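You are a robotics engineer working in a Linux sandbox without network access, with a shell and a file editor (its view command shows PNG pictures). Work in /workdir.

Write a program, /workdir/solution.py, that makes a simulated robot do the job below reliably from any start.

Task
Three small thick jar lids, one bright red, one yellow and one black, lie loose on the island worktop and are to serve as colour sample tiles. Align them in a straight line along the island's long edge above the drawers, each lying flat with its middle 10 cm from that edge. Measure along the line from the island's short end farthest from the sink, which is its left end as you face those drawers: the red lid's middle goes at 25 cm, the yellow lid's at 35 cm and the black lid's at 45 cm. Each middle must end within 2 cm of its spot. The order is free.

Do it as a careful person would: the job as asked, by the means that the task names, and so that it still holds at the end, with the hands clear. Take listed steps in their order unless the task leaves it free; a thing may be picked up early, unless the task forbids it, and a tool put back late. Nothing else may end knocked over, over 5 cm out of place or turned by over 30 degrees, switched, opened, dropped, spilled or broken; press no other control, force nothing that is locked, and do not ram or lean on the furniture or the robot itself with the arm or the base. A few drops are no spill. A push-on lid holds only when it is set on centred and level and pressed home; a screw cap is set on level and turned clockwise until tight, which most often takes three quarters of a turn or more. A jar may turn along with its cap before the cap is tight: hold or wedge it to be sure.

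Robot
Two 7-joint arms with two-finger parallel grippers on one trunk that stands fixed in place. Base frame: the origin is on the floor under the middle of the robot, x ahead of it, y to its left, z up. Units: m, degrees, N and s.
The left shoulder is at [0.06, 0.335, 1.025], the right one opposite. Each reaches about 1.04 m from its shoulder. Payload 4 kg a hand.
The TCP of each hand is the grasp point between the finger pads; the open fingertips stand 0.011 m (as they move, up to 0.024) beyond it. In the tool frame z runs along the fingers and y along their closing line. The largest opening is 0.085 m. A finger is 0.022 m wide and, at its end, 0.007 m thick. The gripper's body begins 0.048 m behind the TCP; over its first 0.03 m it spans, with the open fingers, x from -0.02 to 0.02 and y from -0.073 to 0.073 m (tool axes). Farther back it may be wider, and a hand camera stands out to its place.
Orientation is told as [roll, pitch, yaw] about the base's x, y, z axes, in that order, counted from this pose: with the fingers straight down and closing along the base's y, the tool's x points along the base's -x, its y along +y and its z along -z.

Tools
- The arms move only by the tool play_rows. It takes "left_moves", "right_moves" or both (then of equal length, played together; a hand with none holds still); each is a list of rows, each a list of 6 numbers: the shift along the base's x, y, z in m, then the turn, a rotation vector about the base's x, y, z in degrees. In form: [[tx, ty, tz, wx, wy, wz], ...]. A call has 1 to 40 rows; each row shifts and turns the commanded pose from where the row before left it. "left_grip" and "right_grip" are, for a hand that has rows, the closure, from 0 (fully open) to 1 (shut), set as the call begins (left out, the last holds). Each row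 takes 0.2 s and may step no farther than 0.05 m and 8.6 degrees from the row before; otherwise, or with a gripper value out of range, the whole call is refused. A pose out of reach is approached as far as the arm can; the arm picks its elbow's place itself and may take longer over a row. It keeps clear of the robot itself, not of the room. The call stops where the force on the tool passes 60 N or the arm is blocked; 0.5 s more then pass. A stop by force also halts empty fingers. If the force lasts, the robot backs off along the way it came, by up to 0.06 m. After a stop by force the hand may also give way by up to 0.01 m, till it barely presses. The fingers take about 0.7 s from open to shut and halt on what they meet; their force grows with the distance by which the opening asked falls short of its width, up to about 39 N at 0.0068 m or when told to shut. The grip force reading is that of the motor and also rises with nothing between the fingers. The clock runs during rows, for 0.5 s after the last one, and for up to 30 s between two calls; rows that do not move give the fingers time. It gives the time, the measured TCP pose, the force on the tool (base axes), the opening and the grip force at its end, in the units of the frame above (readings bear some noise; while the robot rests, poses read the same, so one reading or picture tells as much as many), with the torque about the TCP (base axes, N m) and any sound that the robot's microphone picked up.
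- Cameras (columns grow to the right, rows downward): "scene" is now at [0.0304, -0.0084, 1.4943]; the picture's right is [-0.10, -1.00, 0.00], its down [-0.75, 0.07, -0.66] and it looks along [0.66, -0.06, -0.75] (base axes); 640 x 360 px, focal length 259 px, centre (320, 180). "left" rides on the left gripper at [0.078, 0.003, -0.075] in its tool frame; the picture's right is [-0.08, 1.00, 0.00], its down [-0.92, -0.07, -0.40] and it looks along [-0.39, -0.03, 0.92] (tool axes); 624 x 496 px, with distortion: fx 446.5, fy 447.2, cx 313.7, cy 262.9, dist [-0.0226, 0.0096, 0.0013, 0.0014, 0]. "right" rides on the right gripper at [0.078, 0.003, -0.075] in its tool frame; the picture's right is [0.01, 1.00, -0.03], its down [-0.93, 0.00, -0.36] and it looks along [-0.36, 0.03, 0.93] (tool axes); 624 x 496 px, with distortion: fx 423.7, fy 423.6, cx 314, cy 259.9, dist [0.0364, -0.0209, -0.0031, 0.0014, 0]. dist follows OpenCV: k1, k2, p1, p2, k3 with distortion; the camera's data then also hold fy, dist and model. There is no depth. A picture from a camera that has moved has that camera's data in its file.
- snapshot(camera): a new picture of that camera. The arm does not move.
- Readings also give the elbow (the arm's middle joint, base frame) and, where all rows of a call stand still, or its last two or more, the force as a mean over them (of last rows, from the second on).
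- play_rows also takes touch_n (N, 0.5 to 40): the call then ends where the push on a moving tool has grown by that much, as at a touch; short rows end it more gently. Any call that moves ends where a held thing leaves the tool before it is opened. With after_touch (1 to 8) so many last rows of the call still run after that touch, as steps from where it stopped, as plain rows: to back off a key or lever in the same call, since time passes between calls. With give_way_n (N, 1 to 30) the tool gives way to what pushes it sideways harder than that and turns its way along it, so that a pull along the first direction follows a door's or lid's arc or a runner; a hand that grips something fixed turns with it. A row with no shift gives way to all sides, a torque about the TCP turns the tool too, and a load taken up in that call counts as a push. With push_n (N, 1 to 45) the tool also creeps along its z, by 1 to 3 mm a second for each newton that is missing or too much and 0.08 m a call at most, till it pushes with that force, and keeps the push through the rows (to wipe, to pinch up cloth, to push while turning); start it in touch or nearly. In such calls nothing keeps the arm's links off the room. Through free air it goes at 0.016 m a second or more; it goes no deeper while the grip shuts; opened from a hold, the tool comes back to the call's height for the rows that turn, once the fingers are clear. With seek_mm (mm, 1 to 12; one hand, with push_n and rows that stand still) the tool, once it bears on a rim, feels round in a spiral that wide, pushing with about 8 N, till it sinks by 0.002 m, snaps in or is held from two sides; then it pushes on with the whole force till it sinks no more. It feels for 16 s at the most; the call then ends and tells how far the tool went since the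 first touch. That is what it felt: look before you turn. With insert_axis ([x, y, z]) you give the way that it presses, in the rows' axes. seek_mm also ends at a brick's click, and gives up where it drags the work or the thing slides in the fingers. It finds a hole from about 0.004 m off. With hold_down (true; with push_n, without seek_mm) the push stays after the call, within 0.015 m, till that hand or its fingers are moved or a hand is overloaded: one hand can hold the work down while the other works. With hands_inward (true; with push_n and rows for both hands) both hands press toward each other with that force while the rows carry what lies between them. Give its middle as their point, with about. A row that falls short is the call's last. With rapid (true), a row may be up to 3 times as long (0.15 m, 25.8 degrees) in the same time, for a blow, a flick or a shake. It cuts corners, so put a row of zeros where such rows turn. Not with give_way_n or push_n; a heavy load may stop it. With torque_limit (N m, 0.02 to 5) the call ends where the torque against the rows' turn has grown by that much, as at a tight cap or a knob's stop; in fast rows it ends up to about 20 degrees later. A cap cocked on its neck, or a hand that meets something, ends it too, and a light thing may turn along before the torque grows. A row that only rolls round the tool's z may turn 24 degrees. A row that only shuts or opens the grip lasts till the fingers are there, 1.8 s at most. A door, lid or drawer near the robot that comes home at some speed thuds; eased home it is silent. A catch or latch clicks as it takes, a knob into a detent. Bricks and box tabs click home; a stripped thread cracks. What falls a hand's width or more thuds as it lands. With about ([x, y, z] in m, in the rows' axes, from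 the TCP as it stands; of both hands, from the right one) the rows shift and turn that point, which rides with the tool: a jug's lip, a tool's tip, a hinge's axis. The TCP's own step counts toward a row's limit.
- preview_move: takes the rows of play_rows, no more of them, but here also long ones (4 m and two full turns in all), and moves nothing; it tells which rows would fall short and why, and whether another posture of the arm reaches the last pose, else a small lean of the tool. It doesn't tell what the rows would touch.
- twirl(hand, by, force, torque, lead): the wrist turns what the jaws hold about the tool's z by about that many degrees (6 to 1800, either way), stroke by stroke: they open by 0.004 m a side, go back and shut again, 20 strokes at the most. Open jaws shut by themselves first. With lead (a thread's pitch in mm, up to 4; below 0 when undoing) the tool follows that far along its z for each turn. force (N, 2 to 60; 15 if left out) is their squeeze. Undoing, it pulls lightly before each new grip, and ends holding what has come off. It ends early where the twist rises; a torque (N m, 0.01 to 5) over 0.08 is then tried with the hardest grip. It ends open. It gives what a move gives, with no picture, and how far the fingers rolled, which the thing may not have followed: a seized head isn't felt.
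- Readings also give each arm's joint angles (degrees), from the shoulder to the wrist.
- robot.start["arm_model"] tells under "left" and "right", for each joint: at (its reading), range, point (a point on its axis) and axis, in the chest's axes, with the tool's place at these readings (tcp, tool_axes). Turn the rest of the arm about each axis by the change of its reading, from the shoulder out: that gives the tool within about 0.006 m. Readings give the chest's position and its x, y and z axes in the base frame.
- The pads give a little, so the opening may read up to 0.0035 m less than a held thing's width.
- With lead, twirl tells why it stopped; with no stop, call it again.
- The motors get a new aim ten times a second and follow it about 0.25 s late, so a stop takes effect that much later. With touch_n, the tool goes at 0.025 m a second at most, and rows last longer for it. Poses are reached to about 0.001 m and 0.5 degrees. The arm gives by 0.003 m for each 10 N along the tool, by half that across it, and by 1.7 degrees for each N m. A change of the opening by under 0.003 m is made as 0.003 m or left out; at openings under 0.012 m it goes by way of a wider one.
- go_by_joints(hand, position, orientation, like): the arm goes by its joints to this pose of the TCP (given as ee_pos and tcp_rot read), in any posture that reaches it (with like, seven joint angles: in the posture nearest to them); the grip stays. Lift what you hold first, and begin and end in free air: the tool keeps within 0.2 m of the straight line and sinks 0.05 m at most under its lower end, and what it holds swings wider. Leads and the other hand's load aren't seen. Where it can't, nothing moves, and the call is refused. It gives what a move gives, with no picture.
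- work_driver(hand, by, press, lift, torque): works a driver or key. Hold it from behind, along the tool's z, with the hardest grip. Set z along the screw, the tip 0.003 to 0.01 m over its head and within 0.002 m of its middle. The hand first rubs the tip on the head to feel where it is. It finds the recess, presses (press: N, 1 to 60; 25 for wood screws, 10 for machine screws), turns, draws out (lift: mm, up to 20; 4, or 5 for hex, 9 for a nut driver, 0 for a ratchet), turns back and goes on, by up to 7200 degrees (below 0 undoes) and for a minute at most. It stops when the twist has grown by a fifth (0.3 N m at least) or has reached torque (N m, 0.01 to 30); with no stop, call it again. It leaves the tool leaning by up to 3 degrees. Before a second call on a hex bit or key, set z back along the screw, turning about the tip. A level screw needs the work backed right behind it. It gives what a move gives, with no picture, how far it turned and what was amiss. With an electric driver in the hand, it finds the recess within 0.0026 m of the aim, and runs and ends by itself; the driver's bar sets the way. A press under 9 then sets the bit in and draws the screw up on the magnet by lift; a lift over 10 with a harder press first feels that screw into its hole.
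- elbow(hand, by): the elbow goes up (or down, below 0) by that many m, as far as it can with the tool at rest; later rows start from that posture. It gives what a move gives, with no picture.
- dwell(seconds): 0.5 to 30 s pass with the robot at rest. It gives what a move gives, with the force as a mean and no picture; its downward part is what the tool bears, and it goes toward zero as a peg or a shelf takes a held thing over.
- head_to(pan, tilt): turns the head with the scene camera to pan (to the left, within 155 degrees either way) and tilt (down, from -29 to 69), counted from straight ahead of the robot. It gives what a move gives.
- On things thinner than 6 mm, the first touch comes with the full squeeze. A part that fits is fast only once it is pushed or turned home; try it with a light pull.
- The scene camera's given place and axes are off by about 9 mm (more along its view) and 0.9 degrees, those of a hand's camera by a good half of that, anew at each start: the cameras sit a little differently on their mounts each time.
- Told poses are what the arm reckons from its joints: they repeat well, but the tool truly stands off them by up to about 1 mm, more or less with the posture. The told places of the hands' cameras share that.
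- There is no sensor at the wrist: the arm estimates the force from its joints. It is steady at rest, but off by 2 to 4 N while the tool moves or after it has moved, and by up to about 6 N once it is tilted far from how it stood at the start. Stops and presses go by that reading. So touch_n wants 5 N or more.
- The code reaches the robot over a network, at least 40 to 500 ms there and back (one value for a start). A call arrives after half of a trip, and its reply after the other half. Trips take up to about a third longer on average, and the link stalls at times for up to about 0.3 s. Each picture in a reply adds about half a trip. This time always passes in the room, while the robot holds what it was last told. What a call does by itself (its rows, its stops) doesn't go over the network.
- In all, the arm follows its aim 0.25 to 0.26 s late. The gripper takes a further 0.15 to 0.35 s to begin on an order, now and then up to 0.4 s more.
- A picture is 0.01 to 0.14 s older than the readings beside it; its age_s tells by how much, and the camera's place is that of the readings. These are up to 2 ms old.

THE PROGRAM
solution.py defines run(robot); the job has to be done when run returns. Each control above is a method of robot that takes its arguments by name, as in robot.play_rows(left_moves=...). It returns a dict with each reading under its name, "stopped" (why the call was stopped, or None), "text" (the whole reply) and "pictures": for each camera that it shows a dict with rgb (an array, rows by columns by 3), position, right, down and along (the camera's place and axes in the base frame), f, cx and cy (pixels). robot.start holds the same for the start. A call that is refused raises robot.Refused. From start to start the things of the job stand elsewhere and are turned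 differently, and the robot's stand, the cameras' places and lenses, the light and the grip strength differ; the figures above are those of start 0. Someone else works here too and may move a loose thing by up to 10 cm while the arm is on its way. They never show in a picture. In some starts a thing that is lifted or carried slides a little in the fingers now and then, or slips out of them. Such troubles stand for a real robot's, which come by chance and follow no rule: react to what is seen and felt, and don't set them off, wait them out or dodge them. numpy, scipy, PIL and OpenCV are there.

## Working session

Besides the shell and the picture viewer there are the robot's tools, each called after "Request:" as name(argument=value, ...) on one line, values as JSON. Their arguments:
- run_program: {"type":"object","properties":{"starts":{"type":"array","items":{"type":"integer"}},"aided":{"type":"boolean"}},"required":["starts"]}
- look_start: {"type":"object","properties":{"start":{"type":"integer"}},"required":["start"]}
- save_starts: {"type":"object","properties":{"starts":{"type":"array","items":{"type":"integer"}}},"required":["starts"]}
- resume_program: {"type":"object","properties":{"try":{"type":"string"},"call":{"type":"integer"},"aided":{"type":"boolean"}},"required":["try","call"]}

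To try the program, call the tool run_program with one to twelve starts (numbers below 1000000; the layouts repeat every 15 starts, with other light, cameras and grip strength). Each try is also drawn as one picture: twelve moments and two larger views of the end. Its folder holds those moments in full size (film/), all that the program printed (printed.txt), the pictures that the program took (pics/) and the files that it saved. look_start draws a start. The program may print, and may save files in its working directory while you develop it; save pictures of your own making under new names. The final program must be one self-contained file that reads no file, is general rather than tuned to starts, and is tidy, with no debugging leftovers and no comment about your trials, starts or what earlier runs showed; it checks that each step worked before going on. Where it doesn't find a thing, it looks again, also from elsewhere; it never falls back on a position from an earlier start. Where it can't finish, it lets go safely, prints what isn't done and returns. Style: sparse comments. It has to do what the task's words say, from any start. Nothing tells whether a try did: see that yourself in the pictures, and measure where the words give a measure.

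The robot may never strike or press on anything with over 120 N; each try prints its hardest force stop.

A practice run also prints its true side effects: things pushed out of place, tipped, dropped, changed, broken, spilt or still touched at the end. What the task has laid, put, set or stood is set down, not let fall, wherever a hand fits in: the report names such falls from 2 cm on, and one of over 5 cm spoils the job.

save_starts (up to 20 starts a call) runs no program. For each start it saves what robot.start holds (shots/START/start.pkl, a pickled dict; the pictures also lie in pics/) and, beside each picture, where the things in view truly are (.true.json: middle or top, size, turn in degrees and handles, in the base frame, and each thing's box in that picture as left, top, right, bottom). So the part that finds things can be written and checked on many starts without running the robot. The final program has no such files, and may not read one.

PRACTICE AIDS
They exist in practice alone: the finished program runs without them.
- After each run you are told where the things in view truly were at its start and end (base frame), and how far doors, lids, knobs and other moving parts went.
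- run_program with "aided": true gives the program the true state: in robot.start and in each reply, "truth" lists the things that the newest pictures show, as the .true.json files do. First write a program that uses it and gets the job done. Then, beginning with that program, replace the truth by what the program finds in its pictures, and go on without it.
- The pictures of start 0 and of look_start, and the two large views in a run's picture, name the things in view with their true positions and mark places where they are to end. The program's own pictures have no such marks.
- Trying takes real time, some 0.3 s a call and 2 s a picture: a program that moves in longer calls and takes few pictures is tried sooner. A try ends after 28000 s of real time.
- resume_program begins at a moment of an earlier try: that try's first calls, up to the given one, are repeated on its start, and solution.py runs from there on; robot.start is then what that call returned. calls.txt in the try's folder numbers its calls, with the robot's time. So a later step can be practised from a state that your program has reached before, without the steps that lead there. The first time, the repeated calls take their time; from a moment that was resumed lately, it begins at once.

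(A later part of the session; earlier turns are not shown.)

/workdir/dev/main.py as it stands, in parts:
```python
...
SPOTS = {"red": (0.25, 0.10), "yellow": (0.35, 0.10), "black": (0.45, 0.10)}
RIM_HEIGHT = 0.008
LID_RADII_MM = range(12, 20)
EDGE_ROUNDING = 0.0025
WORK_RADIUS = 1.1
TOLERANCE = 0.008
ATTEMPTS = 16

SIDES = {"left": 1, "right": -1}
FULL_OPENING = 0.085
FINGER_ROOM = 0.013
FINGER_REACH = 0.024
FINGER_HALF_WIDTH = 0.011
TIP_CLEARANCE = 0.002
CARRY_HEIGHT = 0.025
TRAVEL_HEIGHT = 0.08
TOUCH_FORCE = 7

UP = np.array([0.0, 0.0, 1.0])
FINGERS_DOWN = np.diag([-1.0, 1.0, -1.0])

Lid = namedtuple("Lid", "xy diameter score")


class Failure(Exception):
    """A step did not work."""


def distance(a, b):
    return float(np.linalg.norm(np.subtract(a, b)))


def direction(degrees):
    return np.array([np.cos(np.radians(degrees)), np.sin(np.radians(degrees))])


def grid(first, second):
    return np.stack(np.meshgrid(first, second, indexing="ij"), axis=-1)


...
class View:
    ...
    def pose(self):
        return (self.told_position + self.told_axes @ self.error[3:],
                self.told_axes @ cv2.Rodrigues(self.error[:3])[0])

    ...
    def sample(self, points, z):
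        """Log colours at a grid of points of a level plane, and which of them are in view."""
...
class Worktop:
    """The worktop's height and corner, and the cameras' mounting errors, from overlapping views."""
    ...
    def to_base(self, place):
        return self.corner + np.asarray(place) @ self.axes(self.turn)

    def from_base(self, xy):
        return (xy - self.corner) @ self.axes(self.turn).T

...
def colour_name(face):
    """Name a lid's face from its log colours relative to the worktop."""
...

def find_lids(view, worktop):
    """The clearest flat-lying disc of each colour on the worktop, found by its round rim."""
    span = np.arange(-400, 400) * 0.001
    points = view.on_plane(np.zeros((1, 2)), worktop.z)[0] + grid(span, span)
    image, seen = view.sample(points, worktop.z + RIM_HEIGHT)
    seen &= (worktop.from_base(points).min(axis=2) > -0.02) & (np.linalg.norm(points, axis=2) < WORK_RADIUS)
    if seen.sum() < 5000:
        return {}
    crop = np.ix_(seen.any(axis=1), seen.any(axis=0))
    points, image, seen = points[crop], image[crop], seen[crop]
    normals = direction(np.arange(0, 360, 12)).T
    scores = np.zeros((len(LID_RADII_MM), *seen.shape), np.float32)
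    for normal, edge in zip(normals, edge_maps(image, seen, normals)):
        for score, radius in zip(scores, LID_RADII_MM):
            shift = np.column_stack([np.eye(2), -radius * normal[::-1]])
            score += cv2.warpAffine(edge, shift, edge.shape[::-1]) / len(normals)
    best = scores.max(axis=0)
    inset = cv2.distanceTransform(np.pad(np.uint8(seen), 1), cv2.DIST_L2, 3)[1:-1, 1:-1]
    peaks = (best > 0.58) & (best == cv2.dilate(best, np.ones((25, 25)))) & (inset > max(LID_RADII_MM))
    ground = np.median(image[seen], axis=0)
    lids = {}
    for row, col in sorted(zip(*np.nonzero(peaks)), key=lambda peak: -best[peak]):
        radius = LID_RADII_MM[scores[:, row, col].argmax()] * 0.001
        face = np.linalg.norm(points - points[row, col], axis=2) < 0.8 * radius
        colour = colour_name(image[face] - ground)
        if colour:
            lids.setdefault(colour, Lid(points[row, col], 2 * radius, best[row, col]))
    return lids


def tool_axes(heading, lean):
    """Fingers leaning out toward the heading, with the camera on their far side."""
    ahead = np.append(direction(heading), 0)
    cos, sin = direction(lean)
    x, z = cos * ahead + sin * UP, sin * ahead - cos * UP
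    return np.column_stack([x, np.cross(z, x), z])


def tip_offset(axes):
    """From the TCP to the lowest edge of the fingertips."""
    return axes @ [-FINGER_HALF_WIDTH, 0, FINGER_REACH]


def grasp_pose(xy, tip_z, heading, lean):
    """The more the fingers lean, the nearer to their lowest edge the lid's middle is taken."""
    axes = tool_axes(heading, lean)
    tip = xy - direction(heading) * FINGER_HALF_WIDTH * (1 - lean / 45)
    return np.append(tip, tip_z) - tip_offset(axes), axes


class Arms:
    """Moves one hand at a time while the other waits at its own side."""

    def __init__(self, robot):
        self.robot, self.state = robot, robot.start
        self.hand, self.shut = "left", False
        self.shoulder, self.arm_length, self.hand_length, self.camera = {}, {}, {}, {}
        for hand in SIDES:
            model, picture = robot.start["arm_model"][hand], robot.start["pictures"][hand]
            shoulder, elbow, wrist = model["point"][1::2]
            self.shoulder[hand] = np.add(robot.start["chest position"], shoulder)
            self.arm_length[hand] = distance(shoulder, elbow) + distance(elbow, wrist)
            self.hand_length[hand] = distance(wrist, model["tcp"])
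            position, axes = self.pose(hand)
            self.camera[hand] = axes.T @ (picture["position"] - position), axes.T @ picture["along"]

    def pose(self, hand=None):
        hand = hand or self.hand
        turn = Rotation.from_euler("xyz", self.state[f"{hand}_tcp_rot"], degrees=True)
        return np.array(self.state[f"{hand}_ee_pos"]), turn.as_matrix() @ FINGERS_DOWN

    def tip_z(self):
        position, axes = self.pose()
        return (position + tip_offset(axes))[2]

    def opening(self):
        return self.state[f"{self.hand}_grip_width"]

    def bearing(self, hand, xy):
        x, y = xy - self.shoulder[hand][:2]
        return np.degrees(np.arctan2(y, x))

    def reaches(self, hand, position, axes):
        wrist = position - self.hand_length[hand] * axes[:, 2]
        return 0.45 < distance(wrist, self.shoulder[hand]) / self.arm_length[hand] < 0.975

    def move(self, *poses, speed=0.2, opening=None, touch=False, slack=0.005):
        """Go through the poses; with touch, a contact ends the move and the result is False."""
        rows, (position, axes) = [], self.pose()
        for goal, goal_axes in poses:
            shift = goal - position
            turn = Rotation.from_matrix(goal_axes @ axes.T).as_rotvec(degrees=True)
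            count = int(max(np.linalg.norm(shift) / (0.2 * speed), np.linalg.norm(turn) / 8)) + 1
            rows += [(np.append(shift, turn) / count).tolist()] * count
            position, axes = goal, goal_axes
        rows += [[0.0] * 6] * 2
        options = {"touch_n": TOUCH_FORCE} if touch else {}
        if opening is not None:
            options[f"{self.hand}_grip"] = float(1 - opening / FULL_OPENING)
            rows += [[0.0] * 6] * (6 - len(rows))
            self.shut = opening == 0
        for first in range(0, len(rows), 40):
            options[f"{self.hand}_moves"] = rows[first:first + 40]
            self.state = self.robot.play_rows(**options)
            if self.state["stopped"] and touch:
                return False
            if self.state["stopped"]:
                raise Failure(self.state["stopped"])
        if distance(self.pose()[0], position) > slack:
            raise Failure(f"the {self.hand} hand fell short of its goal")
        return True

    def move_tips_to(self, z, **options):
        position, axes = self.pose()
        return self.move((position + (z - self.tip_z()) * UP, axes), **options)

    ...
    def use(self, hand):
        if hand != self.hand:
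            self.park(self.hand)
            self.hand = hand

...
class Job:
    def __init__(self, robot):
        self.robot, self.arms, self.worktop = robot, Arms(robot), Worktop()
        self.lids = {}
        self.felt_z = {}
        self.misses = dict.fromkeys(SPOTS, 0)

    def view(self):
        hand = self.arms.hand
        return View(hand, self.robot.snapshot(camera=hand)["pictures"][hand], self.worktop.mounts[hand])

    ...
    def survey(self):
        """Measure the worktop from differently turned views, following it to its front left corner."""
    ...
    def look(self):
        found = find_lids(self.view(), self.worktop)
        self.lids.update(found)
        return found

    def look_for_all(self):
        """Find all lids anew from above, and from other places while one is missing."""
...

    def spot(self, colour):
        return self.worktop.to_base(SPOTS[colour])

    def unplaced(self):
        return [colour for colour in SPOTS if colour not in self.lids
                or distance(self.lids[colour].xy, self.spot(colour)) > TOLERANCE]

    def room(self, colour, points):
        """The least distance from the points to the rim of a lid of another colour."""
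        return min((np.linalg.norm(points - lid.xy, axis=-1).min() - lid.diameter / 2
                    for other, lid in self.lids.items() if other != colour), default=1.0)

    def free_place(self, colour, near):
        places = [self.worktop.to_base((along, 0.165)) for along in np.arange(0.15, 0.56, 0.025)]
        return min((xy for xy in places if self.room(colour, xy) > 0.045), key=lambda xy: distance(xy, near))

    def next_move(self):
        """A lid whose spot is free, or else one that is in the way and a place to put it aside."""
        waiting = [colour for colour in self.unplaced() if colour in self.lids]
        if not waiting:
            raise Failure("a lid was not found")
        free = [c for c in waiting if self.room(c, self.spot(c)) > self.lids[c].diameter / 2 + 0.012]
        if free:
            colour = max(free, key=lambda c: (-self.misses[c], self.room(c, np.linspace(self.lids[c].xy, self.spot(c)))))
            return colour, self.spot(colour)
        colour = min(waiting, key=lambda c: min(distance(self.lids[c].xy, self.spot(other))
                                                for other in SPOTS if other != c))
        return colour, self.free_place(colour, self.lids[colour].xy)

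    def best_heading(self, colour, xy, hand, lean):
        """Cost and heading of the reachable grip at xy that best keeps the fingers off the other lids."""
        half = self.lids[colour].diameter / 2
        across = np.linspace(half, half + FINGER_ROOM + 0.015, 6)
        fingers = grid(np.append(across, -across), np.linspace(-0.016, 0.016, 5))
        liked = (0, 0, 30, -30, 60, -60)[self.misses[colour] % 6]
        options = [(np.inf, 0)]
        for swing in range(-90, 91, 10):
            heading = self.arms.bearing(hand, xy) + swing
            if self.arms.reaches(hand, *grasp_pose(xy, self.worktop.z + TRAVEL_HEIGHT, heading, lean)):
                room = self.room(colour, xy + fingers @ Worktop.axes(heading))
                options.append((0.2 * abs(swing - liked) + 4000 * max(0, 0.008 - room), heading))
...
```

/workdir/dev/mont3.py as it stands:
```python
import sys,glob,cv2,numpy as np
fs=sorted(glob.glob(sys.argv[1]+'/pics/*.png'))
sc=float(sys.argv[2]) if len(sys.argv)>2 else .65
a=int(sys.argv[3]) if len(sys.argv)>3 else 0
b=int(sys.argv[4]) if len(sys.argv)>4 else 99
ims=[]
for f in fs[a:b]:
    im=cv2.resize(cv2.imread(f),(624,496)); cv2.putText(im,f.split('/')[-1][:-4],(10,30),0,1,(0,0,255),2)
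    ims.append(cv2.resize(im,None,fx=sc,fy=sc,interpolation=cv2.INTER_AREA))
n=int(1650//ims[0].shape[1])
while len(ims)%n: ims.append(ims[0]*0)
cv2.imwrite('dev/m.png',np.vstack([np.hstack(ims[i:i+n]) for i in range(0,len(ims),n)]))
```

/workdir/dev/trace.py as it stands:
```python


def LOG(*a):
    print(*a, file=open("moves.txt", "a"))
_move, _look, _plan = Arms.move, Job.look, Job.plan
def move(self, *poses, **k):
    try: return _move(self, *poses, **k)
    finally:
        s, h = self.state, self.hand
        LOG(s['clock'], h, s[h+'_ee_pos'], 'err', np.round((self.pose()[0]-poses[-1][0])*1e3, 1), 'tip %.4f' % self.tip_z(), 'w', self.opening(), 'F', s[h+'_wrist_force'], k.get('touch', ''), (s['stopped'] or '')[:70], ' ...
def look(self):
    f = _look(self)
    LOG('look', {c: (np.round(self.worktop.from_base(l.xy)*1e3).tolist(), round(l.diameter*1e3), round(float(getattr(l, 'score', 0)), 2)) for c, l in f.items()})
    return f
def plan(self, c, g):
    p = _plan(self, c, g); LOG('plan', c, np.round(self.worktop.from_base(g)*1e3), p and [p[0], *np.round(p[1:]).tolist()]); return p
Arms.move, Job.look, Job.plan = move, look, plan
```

```bash
cd /workdir && cp dev/main.py dev/main_v2.py && python - <<'E'
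s=open('dev/main.py').read()
def rep(a,b,n=1):
    global s
    assert s.count(a)>=1,a
    s=s.replace(a,b)
def block(a,b,new):
    global s
    i=s.index(a); j=s.index(b,i) if b else len(s)
    s=s[:i]+new+s[j:]
block('RIM_HEIGHT = 0.008','UP = np','''TOLERANCE = 0.008
ATTEMPTS = 20
TURNS_PER_LID = 3

LID_RADIUS = 0.015
LID_HEIGHT = 0.011
RIM_HEIGHT = 0.008
RIM_RADII_MM = range(13, 19)
EDGE_ROUNDING = 0.0025
WORK_RADIUS = 1.1

SIDES = {"left": 1, "right": -1}
FULL_OPENING = 0.085
WIDE_OPENING = 2 * LID_RADIUS + 0.026
LOOSE_OPENING = 2 * LID_RADIUS + 0.008
GRIP_OPENING = 2 * LID_RADIUS - 0.009
FINGER_REACH = 0.024
FINGER_HALF_WIDTH = 0.011
TIP_CLEARANCE = 0.0032
CARRY_HEIGHT = 0.025
TRAVEL_HEIGHT = 0.08
TOUCH_FORCE = 7
QUARTER_TURN_LEANS = np.linspace(60, -30, 16)

''')
rep('LID_RADII_MM','RIM_RADII_MM')
rep('"xy diameter score"','"xy upside_down"')
rep('''def find_lids(''','''def is_hollow(view, xy, z):
    """Whether a wall darker than the lid's middle runs round most of its inside."""
    spokes = direction(np.arange(0, 360, 3)).T[:, None] * np.linspace(0, 0.8 * LID_RADIUS, 13)[:, None]
    sectors = view.sample(xy + spokes, z)[0][..., 0].reshape(12, -1, 13).mean(axis=1)
    return sectors[:, :5].mean() - np.percentile(sectors[:, 7:].min(axis=1), 65) > 0.095


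def find_lids(''')
block('        radius = RIM_RADII_MM[scores','    return lids','''        xy = points[row, col]
        colour = colour_name(image[np.linalg.norm(points - xy, axis=2) < 0.8 * LID_RADIUS] - ground)
        if colour and colour not in lids:
            lids[colour] = Lid(xy, is_hollow(view, xy, worktop.z + RIM_HEIGHT))
''')
rep('axes @ [-FINGER_HALF_WIDTH, 0, FINGER_REACH]','axes @ [-np.sign(axes[2, 0]) * FINGER_HALF_WIDTH, 0, FINGER_REACH]')
rep('(1 - lean / 45)','max(1 - lean / 45, 0)')
rep('''class Arms:''','''def pivot_pose(middle, hold, heading, lean):
    """The pose that brings the point `hold` of the tool frame to `middle`."""
    axes = tool_axes(heading, lean)
    return middle - axes @ hold, axes


class Arms:''')
rep('self.hand, self.shut = "left", False','self.hand, self.gripping = "left", False')
rep('''    def bearing(self''','''    def holds_lid(self):
        return self.gripping and abs(self.opening() - 2 * LID_RADIUS) < 0.005

    def bearing(self''')
rep('touch=False, slack=0.005','touch=False, slack=0.012')
rep('self.shut = opening == 0','self.gripping = opening == GRIP_OPENING')
rep('''        self.misses = dict.fromkeys(SPOTS, 0)
''','''        self.misses = dict.fromkeys(SPOTS, 0)
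        self.turns_left = dict.fromkeys(SPOTS, TURNS_PER_LID)
''')
block('    def spot(self, colour)',None,'''    def spot(self, colour):
        return self.worktop.to_base(SPOTS[colour])

    def unplaced(self):
        return [colour for colour in SPOTS if colour not in self.lids
                or distance(self.lids[colour].xy, self.spot(colour)) > TOLERANCE]

    def to_turn(self):
        return [colour for colour, lid in self.lids.items() if lid.upside_down and self.turns_left[colour]]

    def room(self, colour, points):
        """The least distance from the points to the rim of a lid of another colour."""
        return min((np.linalg.norm(points - lid.xy, axis=-1).min() - LID_RADIUS
                    for other, lid in self.lids.items() if other != colour), default=1.0)

    def free_places(self, colour, near):
        """Places on the front strip that are clear of the other lids, the nearest first."""
        places = self.worktop.to_base(grid(np.linspace(0.1, 0.6, 21), (0.1, 0.13, 0.165))).reshape(-1, 2)
        free = [xy for xy in places if self.room(colour, xy) > 0.045]
        return sorted(free, key=lambda xy: distance(xy, near))

    def place_aside(self, colour, near):
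        return next(xy for xy in self.free_places(colour, near)
                    if all(distance(xy, self.spot(other)) > 0.06 for other in SPOTS))

    def next_move(self):
        """A lid whose spot is free, or else one that is in the way and a place to put it aside."""
        waiting = {colour: self.lids[colour].xy for colour in self.unplaced() if colour in self.lids}
        if not waiting:
            raise Failure("a lid was not found")
        free = [c for c in waiting if self.room(c, self.spot(c)) > LID_RADIUS + 0.012]
        if free:
            colour = max(free, key=lambda c: (-self.misses[c], self.room(c, np.linspace(waiting[c], self.spot(c)))))
            return colour, self.spot(colour)
        _, colour = min((distance(waiting[c], self.spot(other)), c) for c in waiting for other in SPOTS if other != c)
        return colour, self.place_aside(colour, waiting[colour])

    def best_heading(self, colour, xy, hand, lean):
        """Cost and heading of the reachable grip at xy that best keeps the fingers off the other lids."""
        across = np.linspace(LID_RADIUS, WIDE_OPENING / 2 + 0.015, 6)
        fingers = grid(np.append(across, -across), np.linspace(-0.016, 0.016, 5))
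        liked = (0, 0, 30, -30, 60, -60)[self.misses[colour] % 6]
        options = [(np.inf, 0)]
        for swing in range(-90, 91, 10):
            heading = self.arms.bearing(hand, xy) + swing
            if self.arms.reaches(hand, *grasp_pose(xy, self.worktop.z + TRAVEL_HEIGHT, heading, lean)):
                room = self.room(colour, xy + fingers @ Worktop.axes(heading))
                options.append((0.2 * abs(swing - liked) + 4000 * max(0, 0.008 - room), heading))
        return min(options)

    def plan(self, colour, goal):
        """One hand and one lean for taking and setting down, so that the lid stays level."""
        options = []
        for hand, lean in product(SIDES, range(15, 46, 5)):
            take_cost, take = self.best_heading(colour, self.lids[colour].xy, hand, lean)
            put_cost, put = self.best_heading(colour, goal, hand, lean)
            options.append((take_cost + put_cost + lean + 7 * (hand != self.arms.hand), hand, lean, take, put))
        cost, *best = min(options)
        return best if np.isfinite(cost) else None

    def plan_turn(self, colour):
        """The nearest free place, with hand and heading, where the wrist can swing a quarter turn."""
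        arms, places = self.arms, self.free_places(colour, self.lids[colour].xy)
        if distance(places[0], self.lids[colour].xy) < 0.02:
            places.insert(0, self.lids[colour].xy)
        for xy, hand, swing in product(places, SIDES, range(50, 91, 10)):
            heading = arms.bearing(hand, xy) - swing * SIDES[hand]
            if all(arms.reaches(hand, *grasp_pose(xy, self.worktop.z + CARRY_HEIGHT, heading, lean))
                   for lean in QUARTER_TURN_LEANS):
                return xy, hand, heading
        raise Failure(f"there is no place to turn the {colour} lid over")

    def detour(self, colour, start, goal):
        """A point to pass through, so that a lid is not carried over another or near the edge."""
        def cost(via):
            room = self.room(colour, np.vstack([np.linspace(start, via)[15:], np.linspace(via, goal)[:-15]]))
            return np.hypot(distance(start, via), distance(via, goal)) + 10 * max(0, 0.03 - room)

        offsets = np.linspace(-0.06, 0.06, 9)
        points = (start + goal) / 2 + grid(offsets[offsets < 0.02], offsets).reshape(-1, 2)
        return min(points[self.worktop.from_base(points).min(axis=1) > 0.06], key=cost, default=goal)

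    def feel_worktop(self, near, heading, lean):
        """Touch a free place with the fingertips until two touches agree on its height."""
        arms, z, heights = self.arms, self.worktop.z, []
        xy = max(self.free_places(None, near),
                 key=lambda xy: arms.reaches(arms.hand, *grasp_pose(xy, z + TRAVEL_HEIGHT, heading, lean)))
        arms.move(*(grasp_pose(xy, z + up, heading, lean) for up in (TRAVEL_HEIGHT, 0.035)), opening=2 * LID_RADIUS)
        for _ in range(4):
            if arms.move_tips_to(z - 0.025, touch=True):
                break
            heights.append(arms.tip_z())
            if len(heights) > 1 and abs(heights[-1] - heights[-2]) < 0.001:
                self.felt_z[arms.hand] = np.mean(heights[-2:])
                self.rise()
                return
            arms.move_tips_to(heights[-1] + 0.008)
        raise Failure("the worktop was not felt")

    def rise(self):
        if self.arms.tip_z() < self.worktop.z + TRAVEL_HEIGHT - 0.015:
            self.arms.move_tips_to(self.worktop.z + TRAVEL_HEIGHT, speed=0.1, slack=0.03)

    def check_hold(self, colour):
        if not self.arms.holds_lid():
            raise Failure(f"the {colour} lid is not in the fingers")

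    def take(self, colour, hand, heading, lean):
        arms, lid = self.arms, self.lids[colour]
        arms.use(hand)
        if hand not in self.felt_z:
            self.feel_worktop(lid.xy, heading, lean)
        z = self.felt_z[hand] + TIP_CLEARANCE
        arms.move(grasp_pose(lid.xy, self.worktop.z + TRAVEL_HEIGHT, heading, lean),
                  grasp_pose(lid.xy, z + CARRY_HEIGHT, heading, lean), opening=WIDE_OPENING)
        now = self.look().get(colour)
        if not now or distance(now.xy, lid.xy) > 0.01 or (lid.upside_down and not now.upside_down):
            raise Failure(f"the {colour} lid does not lie as it was seen")
        arms.move(*(grasp_pose(now.xy, z + up, heading, lean) for up in (0.015, 0)), touch=True)
        if arms.tip_z() > z + 0.002:
            raise Failure(f"the fingers met something beside the {colour} lid")
        arms.move(grasp_pose(now.xy, z, heading, lean), opening=GRIP_OPENING)
        self.check_hold(colour)

    def bring(self, colour, start, goal, heading, lean):
        """Carry the lid low and lower it at the goal; True if it came down to the worktop."""
        arms = self.arms
        z = self.felt_z[arms.hand] + TIP_CLEARANCE
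        arms.move_tips_to(z + CARRY_HEIGHT, speed=0.05)
        self.check_hold(colour)
        way = [grasp_pose(xy, z + CARRY_HEIGHT, heading, lean) for xy in (self.detour(colour, start, goal), goal)]
        arms.move(*(way if arms.reaches(arms.hand, *way[0]) else way[1:]), speed=0.1)
        self.check_hold(colour)
        arms.move(grasp_pose(goal, z - 0.0005, heading, lean), touch=True)
        self.check_hold(colour)
        return arms.tip_z() < z + 0.006

    def release(self, colour):
        self.arms.move(self.arms.pose(), opening=WIDE_OPENING)
        if self.arms.opening() < LOOSE_OPENING:
            raise Failure("the fingers did not open")
        self.rise()
        if colour not in self.look():
            raise Failure(f"the {colour} lid is not seen where it was set down")

    def transfer(self, colour, goal):
        plan = self.plan(colour, goal)
        if not plan:
            # Hand over by way of a place straight ahead, which both arms reach.
            goal = self.place_aside(colour, np.array([goal[0], 0]))
            plan = self.plan(colour, goal)
        if not plan:
            raise Failure(f"the {colour} lid is out of reach")
        hand, lean, take_heading, put_heading = plan
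        self.take(colour, hand, take_heading, lean)
        origin = self.lids[colour].xy
        if not self.bring(colour, origin, goal, put_heading, lean):
            self.bring(colour, goal, origin, take_heading, lean)
            raise Failure(f"something lies where the {colour} lid is to go")
        self.release(colour)

    def quarter_turn(self, colour, heading, height, new_height):
        """Tip the held lid about its middle, just clear of the worktop, and lower it again."""
        arms = self.arms
        foot = np.append(self.lids[colour].xy, self.felt_z[arms.hand])
        position, axes = arms.pose()
        hold = axes.T @ (foot + height * UP - position)
        clear = foot + (LID_RADIUS + 0.006) * UP
        arms.move(*(pivot_pose(clear, hold, heading, lean) for lean in QUARTER_TURN_LEANS), speed=0.05)
        arms.move(pivot_pose(foot + new_height * UP, hold, heading, QUARTER_TURN_LEANS[-1]), touch=True)
        self.check_hold(colour)

    def turn_over(self, colour):
        """Two quarter turns; between them the lid stands on its edge in the loosened fingers."""
        arms = self.arms
        self.turns_left[colour] -= 1
        xy, hand, heading = self.plan_turn(colour)
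        if distance(xy, self.lids[colour].xy) > TOLERANCE:
            self.transfer(colour, xy)
        self.take(colour, hand, heading, QUARTER_TURN_LEANS[0])
        self.quarter_turn(colour, heading, LID_HEIGHT / 2, LID_RADIUS)
        middle = np.append(self.lids[colour].xy, self.felt_z[hand] + LID_RADIUS)
        hold = np.array([0.003, 0, FINGER_REACH - 0.001])
        arms.move(arms.pose(), opening=LOOSE_OPENING)
        arms.move(*(pivot_pose(middle, hold, heading, lean) for lean in QUARTER_TURN_LEANS[::-1]))
        arms.move(arms.pose(), opening=GRIP_OPENING)
        self.check_hold(colour)
        self.quarter_turn(colour, heading, LID_RADIUS, LID_HEIGHT / 2)
        self.release(colour)

    def let_go(self):
        """Set down what the fingers may hold, open them and lift the hand clear."""
        arms = self.arms
        if arms.gripping and arms.opening() > GRIP_OPENING + 0.002:
            z = self.felt_z[arms.hand] + TIP_CLEARANCE
            if arms.tip_z() > z + 0.006:
                arms.move_tips_to(z, touch=True)
            arms.move(arms.pose(), opening=WIDE_OPENING)
        self.rise()

    def arrange(self):
        """Move lids until a fresh look from above shows all of them on their spots."""
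        unsure = True
        for _ in range(ATTEMPTS):
            if unsure or not (self.to_turn() or self.unplaced()):
                self.look_for_all()
                if not (self.to_turn() or self.unplaced()):
                    return
            colour, goal = (self.to_turn()[0], None) if self.to_turn() else self.next_move()
            try:
                if goal is None:
                    self.turn_over(colour)
                else:
                    self.transfer(colour, goal)
                unsure = False
            except (Failure, self.robot.Refused) as trouble:
                print(f"Looking again: {trouble}")
                self.let_go()
                self.misses[colour] += 1
                if self.misses[colour] % 2 == 0:
                    self.felt_z.clear()
                unsure = True
        self.look_for_all()


def run(robot):
    job = Job(robot)
    try:
        job.survey()
        job.arrange()
    except (Failure, robot.Refused) as trouble:
        print(f"Stopped: {trouble}")
    if job.unplaced():
        print("Not done: these lids are not known to be on their spots:", ", ".join(job.unplaced()))
    else:
        print("Done: all three lids lie on their spots.")
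''')
open('dev/main.py','w').write(s)
t=open('dev/trace.py').read()
t=t.replace("round(l.diameter*1e3), round(float(getattr(l, 'score', 0)), 2))","bool(l.upside_down))")
open('dev/trace.py','w').write(t)
E
cat > dev/stage_turn.py <<'E'


def run(robot):
    job = Job(robot); job.survey(); job.look_for_all(); W = job.worktop
    def truth(tag):
        T = robot.snapshot(camera=job.arms.hand)['truth']
        print(tag, [(np.round(W.from_base(np.array(t['centre'][:2]))*1e3).tolist(), t['centre'][2], t['tilt']) for t in T if t['name'] == 'jar lid'], {c: bool(l.upside_down) for c, l in job.lids.items()})
    q = Job.quarter_turn
    def qt(self, *a):
        truth('   before'); q(self, *a); truth('   after')
    Job.quarter_turn = qt
    for c in ('yellow', 'red'):
        try: print(job.plan_turn(c)); job.turn_over(c)
        except Failure as e: print('staging', e); job.let_go(); job.look_for_all()
        truth('staged ' + c)
    job.arrange(); truth('end'); print(job.felt_z, W.z)
E
cat dev/main.py dev/trace.py dev/stage_turn.py > solution.py; python -c "import solution"
```

```text
(no output)
```

Request:
run_program(starts=[0,10], aided=true)

```text
start 0: the program crashed; ended at 143 s after 67 calls; force stops 0; side effects: none; picture: runs/007_start0/film.png
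truly, at the start (base frame, m): jar lid middle [0.698, -0.118, 0.907], turned -89.0 degrees; jar lid middle [0.665, 0.121, 0.907], turned -89.0 degrees; jar lid middle [0.687, -0.008, 0.907], turned -89.0 degrees
truly, at the end (base frame, m): jar lid middle [0.676, -0.124, 0.907], turned 108.0 degrees; jar lid middle [0.665, 0.121, 0.907], turned -89.0 degrees; jar lid middle [0.687, -0.008, 0.907], turned -89.0 degrees; top tool cabinet drawer middle [0.744, -0.008, 0.773], slid to 0.0 (shut 0.0, open 0.475); trout print middle [0.88, 0.113, 0.902], its own corners [[0.726, 0.199, 0.902], [0.759, -0.014, 0.902], [1.034, 0.027, 0.902], [1.002, 0.241, 0.902]], 100% lying open; second tool cabinet drawer middle [0.744, -0.008, 0.631], slid to 0.0 (shut 0.0, open 0.475)
truly, parts that move: top tool cabinet drawer slides from 0 (shut) to 475 (open) mm: 0 at the start, 0 to 0 on the way, 0 at the end; second tool cabinet drawer slides from 0 (shut) to 475 (open) mm: 0 at the start, 0 to 0 on the way, 0 at the end; third tool cabinet drawer slides from 0 (shut) to 475 (open) mm: 0 at the start, 0 to 0 on the way, 0 at the end
(array([0.66531151, 0.12113269]), 'left', np.float64(-99.48691901751127))
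staging the yellow lid does not lie as it was seen
staged yellow [([428.0, 191.0], 0.907, 0), ([189.0, 160.0], 0.907, 0), ([318.0, 181.0], 0.907, 0)] {'black': False, 'yellow': False, 'red': False}
(array([ 0.67200448, -0.11528517]), 'right', np.float64(99.11142570270022))
   before [([438.0, 168.0], 0.907, 0), ([189.0, 160.0], 0.907, 0), ([318.0, 181.0], 0.907, 0)] {'black': False, 'yellow': False, 'red': False}
   after [([435.0, 168.0], 0.919, 90), ([189.0, 160.0], 0.907, 0), ([318.0, 181.0], 0.907, 0)] {'black': False, 'yellow': False, 'red': False}
   before [([435.0, 169.0], 0.917, 90), ([189.0, 160.0], 0.907, 0), ([318.0, 181.0], 0.907, 0)] {'black': False, 'yellow': False, 'red': False}
   after [([434.0, 169.0], 0.907, 179), ([189.0, 160.0], 0.907, 0), ([318.0, 181.0], 0.907, 0)] {'black': False, 'yellow': False, 'red': False}
staged red [([434.0, 169.0], 0.907, 180), ([189.0, 160.0], 0.907, 0), ([318.0, 181.0], 0.907, 0)] {'black': False, 'yellow': False, 'red': True}
Traceback (most recent call last):
  File "solution.py", line 746, in run
    job.arrange(); truth('end'); print(job.felt_z, W.z)
    ~~~~~~~~~~~^^
  File "solution.py", line 683, in arrange
    self.look_for_all()
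    ~~~~~~~~~~~~~~~~~^^
  File "solution.py", line 473, in look_for_all
    if self.aim(place, 0.38):
       ~~~~~~~~^^^^^^^^^^^^^
  File "solution.py", line 432, in aim
    return self.arms.aim_camera(np.append(self.worktop.to_base(place), self.worktop.z), way, swing)
           ~~~~~~~~~~~~~~~~~~~~^^^^^^^^^^^^^^^^^^^^^^^^^^^^^^^^^^^^^^^^^^^^^^^^^^^^^^^^^^^^^^^^^^^^
  File "solution.py", line 415, in aim_camera
    return self.move((position, axes), opening=FULL_OPENING, slack=0.1)
           ~~~~~~~~~^^^^^^^^^^^^^^^^^^^^^^^^^^^^^^^^^^^^^^^^^^^^^^^^^^^
  File "solution.py", line 720, in move
    try: return _move(self, *poses, **k)
                ~~~~~^^^^^^^^^^^^^^^^^^^
  File "solution.py", line 382, in move
    raise Failure(f"the {self.hand} hand fell short of its goal")
<run_path>.Failure: the right hand fell short of its goal

start 10: the program ran to its end; ended at 280 s after 131 calls; force stops 0; side effects: none; picture: runs/007_start10/film.png
truly, at the start (base frame, m): jar lid middle [0.75, -0.151, 0.913], turned -95.0 degrees; jar lid middle [0.749, -0.041, 0.913], turned -95.0 degrees
truly, at the end (base frame, m): jar lid middle [0.674, 0.033, 0.913], turned -80.0 degrees; jar lid middle [0.666, -0.066, 0.913], turned -109.0 degrees; jar lid middle [0.656, -0.164, 0.913], turned -102.0 degrees; trout print middle [0.953, 0.063, 0.907], its own corners [[0.808, 0.163, 0.907], [0.82, -0.053, 0.907], [1.099, -0.037, 0.908], [1.086, 0.179, 0.908]], 100% lying open; top tool cabinet drawer middle [0.806, -0.045, 0.778], slid to 0.0 (shut 0.0, open 0.475)
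truly, parts that move: top tool cabinet drawer slides from 0 (shut) to 475 (open) mm: 0 at the start, 0 to 0 on the way, 0 at the end; second tool cabinet drawer slides from 0 (shut) to 475 (open) mm: 0 at the start, 0 to 0 on the way, 0 at the end; third tool cabinet drawer slides from 0 (shut) to 475 (open) mm: 0 at the start, 0 to 0 on the way, 0 at the end
(array([0.6813304, 0.1332377]), 'left', np.float64(-108.05595066182535))
staging the yellow lid does not lie as it was seen
staged yellow [([428.0, 191.0], 0.913, 0), ([149.0, 99.0], 0.913, 0), ([318.0, 181.0], 0.913, 0)] {'black': False, 'yellow': False, 'red': False}
(array([ 0.68717408, -0.16820193]), 'right', np.float64(104.85920951151111))
   before [([451.0, 129.0], 0.913, 0), ([149.0, 99.0], 0.913, 0), ([318.0, 181.0], 0.913, 0)] {'black': False, 'yellow': False, 'red': False}
   after [([453.0, 129.0], 0.923, 95), ([149.0, 99.0], 0.913, 0), ([318.0, 181.0], 0.913, 0)] {'black': False, 'yellow': False, 'red': False}
   before [([454.0, 129.0], 0.922, 90), ([149.0, 99.0], 0.913, 0), ([318.0, 181.0], 0.913, 0)] {'black': False, 'yellow': False, 'red': False}
   after [([453.0, 129.0], 0.913, 179), ([149.0, 99.0], 0.913, 0), ([318.0, 181.0], 0.913, 0)] {'black': False, 'yellow': False, 'red': False}
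staged red [([453.0, 129.0], 0.913, 180), ([149.0, 99.0], 0.913, 0), ([318.0, 181.0], 0.913, 0)] {'black': False, 'yellow': False, 'red': True}
   before [([453.0, 130.0], 0.913, 180), ([149.0, 99.0], 0.913, 0), ([318.0, 181.0], 0.913, 0)] {'black': False, 'red': True, 'yellow': False}
   after [([453.0, 129.0], 0.922, 90), ([149.0, 99.0], 0.913, 0), ([318.0, 181.0], 0.913, 0)] {'black': False, 'red': True, 'yellow': False}
   before [([453.0, 130.0], 0.922, 90), ([149.0, 99.0], 0.913, 0), ([318.0, 181.0], 0.913, 0)] {'black': False, 'red': True, 'yellow': False}
   after [([453.0, 129.0], 0.913, 0), ([149.0, 99.0], 0.913, 0), ([318.0, 181.0], 0.913, 0)] {'black': False, 'red': True, 'yellow': False}
end [([251.0, 101.0], 0.913, 0), ([350.0, 101.0], 0.913, 0), ([448.0, 99.0], 0.913, 0)] {'black': False, 'yellow': False, 'red': False}
{'left': np.float64(0.9067207706729346), 'right': np.float64(0.9061709119069511)} 0.9117406586688664
```

```bash
cd /workdir && cut -c1-260 runs/007_start0/moves.txt | sed -n '8,80p'; python dev/mont3.py runs/007_start0 .6 10 20
```

```text
43.9 right [0.5728, -0.0148, 1.1798] err [-0.1 -0.6  0.6] tip 1.1534 w 0.0852 F [-0.8, 1.2, 0.1]   J [51.3, 27.6, 30.0, 52.0, -6.7, 82.2, -18.3]
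look {'black': ([318.0, 180.0], False), 'yellow': ([189.0, 161.0], False), 'red': ([427.0, 190.0], False)}
52.5 left [0.6721, 0.074, 0.9548] err [-0.6 -0.8 -0.4] tip 0.9332 w 0.0304 F [1.0, 2.5, 0.5]   J [-9.1, 62.7, -22.7, 51.5, -40.1, 79.4, 108.0]
55.0 left [0.6729, 0.0742, 0.9229] err [ 0.8  0.2 27.6] tip 0.9014 w 0.0304 F [-0.2, 1.5, 2.1] True stopped in row 2 (left hand): the force on the tool changed by as much J [-9.3, 65.2, -22.9, 52.5, -39.7, 77.4, 110.5]
56.4 left [0.6724, 0.0744, 0.9305] err [-0.5  0.2 -0.4] tip 0.9089 w 0.0304 F [-0.2, 2.4, -1.4]   J [-9.3, 64.6, -23.0, 52.4, -39.7, 77.8, 109.9]
58.0 left [0.673, 0.0743, 0.9228] err [ 0.6 -0.1 27.5] tip 0.9012 w 0.0304 F [-0.2, 2.0, 1.4] True stopped in row 1 (left hand): the force on the tool changed by as much J [-9.3, 65.3, -23.1, 52.4, -39.5, 77.4, 110.4]
60.0 left [0.6724, 0.0742, 1.0001] err [-0.6 -0.1 -0.2] tip 0.9785 w 0.0304 F [0.1, -0.1, -1.4]   J [-9.1, 60.1, -23.9, 48.7, -39.4, 82.5, 103.4]
62.0 left [0.6682, 0.1359, 0.9509] err [ 0.4 -0.3 -0.1] tip 0.9294 w 0.0564 F [0.3, 2.1, -0.1]   J [-15.0, 63.2, -24.0, 51.9, -37.6, 83.1, 110.8]
look {'black': ([324.0, 181.0], False), 'red': ([436.0, 191.0], False)}
64.3 left [0.6682, 0.1363, 1.0007] err [0.  0.4 0.5] tip 0.9792 w 0.0564 F [1.1, 1.4, -0.6]   J [-14.9, 60.1, -24.6, 49.0, -37.8, 86.7, 106.2]
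68.3 left [0.5887, -0.0223, 1.1815] err [-0.3  0.3  0.7] tip 1.1551 w 0.0852 F [-0.2, -1.8, -2.0]   J [52.3, 34.9, 36.9, 40.5, -14.5, 88.2, -17.2]
look {'black': ([318.0, 181.0], False), 'yellow': ([189.0, 161.0], False), 'red': ([427.0, 190.0], False)}
plan red [425. 165.] ['right', 15.0, 18.0, 19.0]
76.7 right [0.634, -0.116, 0.9598] err [-0.2  0.6  0.1] tip 0.9338 w 0.0296 F [-2.8, 0.1, -0.4]   J [21.5, 34.6, 1.6, 76.3, -0.5, 54.1, -1.6]
79.4 right [0.6339, -0.1162, 0.9272] err [-0.1 -0.2 27.5] tip 0.9012 w 0.0296 F [0.2, 1.5, 2.1] True stopped in row 2 (right hand): the force on the tool changed by as muc J [21.5, 36.4, 1.5, 79.4, -0.5, 49.3, -1.7]
80.7 right [0.6338, -0.1163, 0.9354] err [-0.1 -0.1  0.2] tip 0.9094 w 0.0296 F [0.1, 1.6, -0.7]   J [21.5, 35.9, 1.5, 78.9, -0.4, 50.3, -1.7]
82.3 right [0.6341, -0.1163, 0.9271] err [ 0.3  0.  27.4] tip 0.9011 w 0.0296 F [-0.9, 2.4, 1.0] True stopped in row 1 (right hand): the force on the tool changed by as muc J [21.4, 36.4, 1.5, 79.4, -0.4, 49.2, -1.7]
84.3 right [0.6336, -0.1161, 1.004] err [-0.5  0.2 -0.7] tip 0.9780 w 0.0296 F [-0.9, 0.9, -0.4]   J [21.4, 32.7, 1.5, 71.3, -0.3, 61.1, -1.8]
86.3 right [0.6945, -0.1186, 0.9561] err [-0.2 -0.2  0.7] tip 0.9301 w 0.0568 F [-0.3, 0.7, 0.4]   J [18.8, 42.5, 1.3, 62.3, -1.3, 60.2, 0.4]
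look {'red': ([428.0, 190.0], False)}
89.0 right [0.695, -0.1195, 0.9299] err [ 0.5 -0.2 -0.5] tip 0.9039 w 0.0568 F [-0.3, -0.3, 0.0] True  J [18.9, 43.8, 1.2, 64.7, -1.0, 56.7, 0.8]
91.0 right [0.695, -0.1195, 0.9302] err [ 0.5 -0.2 -0.2] tip 0.9042 w 0.03 F [-0.4, -0.4, 0.3]   J [18.9, 43.7, 1.2, 64.7, -1.0, 56.7, 0.8]
92.8 right [0.6943, -0.1195, 0.956] err [-0.7  0.   0.7] tip 0.9300 w 0.03 F [0.2, 0.4, -1.3]   J [18.9, 42.5, 1.2, 62.2, -0.9, 60.4, 0.7]
94.4 right [0.6697, -0.1159, 0.9556] err [0.5 0.3 0.2] tip 0.9296 w 0.03 F [0.2, 0.1, -0.3]   J [19.9, 39.3, 1.1, 68.3, -0.6, 57.4, 0.0]
96.6 right [0.6685, -0.1167, 0.9303] err [-0.7 -0.5  0.4] tip 0.9043 w 0.03 F [-0.8, 0.6, 1.7] True  J [19.3, 40.3, 0.5, 71.4, -0.9, 53.1, 0.8]
99.0 right [0.6686, -0.1163, 0.9294] err [ 0.1  0.4 -0.9] tip 0.9034 w 0.056 F [-0.9, 1.5, 0.3]   J [19.3, 40.3, 0.5, 71.5, -0.9, 53.0, 0.8]
101.0 right [0.6687, -0.1167, 1.0056] err [ 0.1 -0.4  0.8] tip 0.9796 w 0.056 F [-0.8, 1.6, -1.3]   J [19.3, 37.3, 0.6, 62.8, -0.8, 64.7, 0.7]
look {'black': ([319.0, 181.0], False), 'red': ([437.0, 167.0], False)}
105.5 right [0.6774, -0.1428, 0.9504] err [ 0.6 -0.  -0.5] tip 0.9289 w 0.056 F [-1.5, -1.5, 2.4]   J [-21.0, 68.5, -44.2, 49.0, -19.4, 79.7, 102.0]
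look {'black': ([313.0, 179.0], False), 'red': ([434.0, 168.0], False), 'yellow': ([181.0, 159.0], False)}
108.3 right [0.677, -0.1394, 0.9257] err [-0.3  0.2 -0.2] tip 0.9042 w 0.056 F [-1.7, -2.1, 1.1] True  J [-20.9, 70.3, -43.9, 50.2, -19.1, 77.6, 103.7]
110.8 right [0.6773, -0.1392, 0.9262] err [-0.   0.4  0.3] tip 0.9046 w 0.03 F [-1.9, -2.2, 0.8]   J [-20.4, 70.3, -43.6, 49.2, -18.7, 78.6, 103.3]
115.8 right [0.6719, -0.1055, 0.9371] err [ 0.1 -0.2 -0. ] tip 0.9108 w 0.03 F [0.9, 0.6, -0.4]   J [32.0, 66.4, -2.8, 21.5, 30.3, 103.9, 69.8]
117.2 right [0.6717, -0.1055, 0.9315] err [-0.1 -0.2  0.4] tip 0.9052 w 0.03 F [1.1, 1.6, -0.6] True  J [32.1, 65.2, -2.9, 25.2, 30.4, 101.2, 68.6]
120.0 right [0.6717, -0.1055, 0.9313] err [ 0.   0.  -0.2] tip 0.9050 w 0.038 F [1.1, 1.7, -0.5]   J [32.1, 65.2, -2.9, 25.1, 30.4, 101.2, 68.6]
124.4 right [0.6796, -0.1462, 0.9254] err [ 1.3 -0.5  0.4] tip 0.9038 w 0.038 F [-3.7, 0.2, 1.8]   J [-20.6, 70.8, -43.4, 48.1, -18.7, 79.7, 103.6]
126.8 right [0.6796, -0.1461, 0.9251] err [ 0.   0.1 -0.3] tip 0.9035 w 0.03 F [-3.7, 0.1, 1.8]   J [-20.6, 70.8, -43.4, 48.1, -18.7, 79.7, 103.6]
131.6 right [0.6734, -0.1154, 0.9441] err [-1.2  0.1 -0.1] tip 0.9178 w 0.03 F [1.4, 2.4, -0.5]   J [31.4, 64.4, -2.6, 24.7, 30.6, 102.1, 69.6]
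133.4 right [0.6751, -0.1152, 0.9287] err [ 0.5  0.3 -0. ] tip 0.9024 w 0.03 F [0.3, 1.8, 0.9] True  J [31.2, 65.3, -2.8, 25.4, 30.3, 100.9, 69.1]
136.4 right [0.6748, -0.1152, 0.9285] err [-0.3  0.  -0.2] tip 0.9022 w 0.056 F [0.1, 1.4, -0.2]   J [31.2, 64.9, -2.8, 26.4, 30.4, 100.2, 69.2]
140.4 right [0.6725, -0.1168, 1.0042] err [-2.3 -1.6 -0.8] tip 0.9779 w 0.056 F [1.1, 1.3, -0.2]   J [31.6, 70.6, -47.8, 1.5, 78.6, 117.5, 79.1]
look {'red': ([438.0, 171.0], True)}
143.0 right [0.6726, -0.1167, 1.0042] err [  99.7 -102.5 -175. ] tip 0.9779 w 0.0852 F [1.1, 1.3, -0.2]   J [31.6, 70.6, -47.8, 1.5, 78.5, 117.5, 79.1]
```

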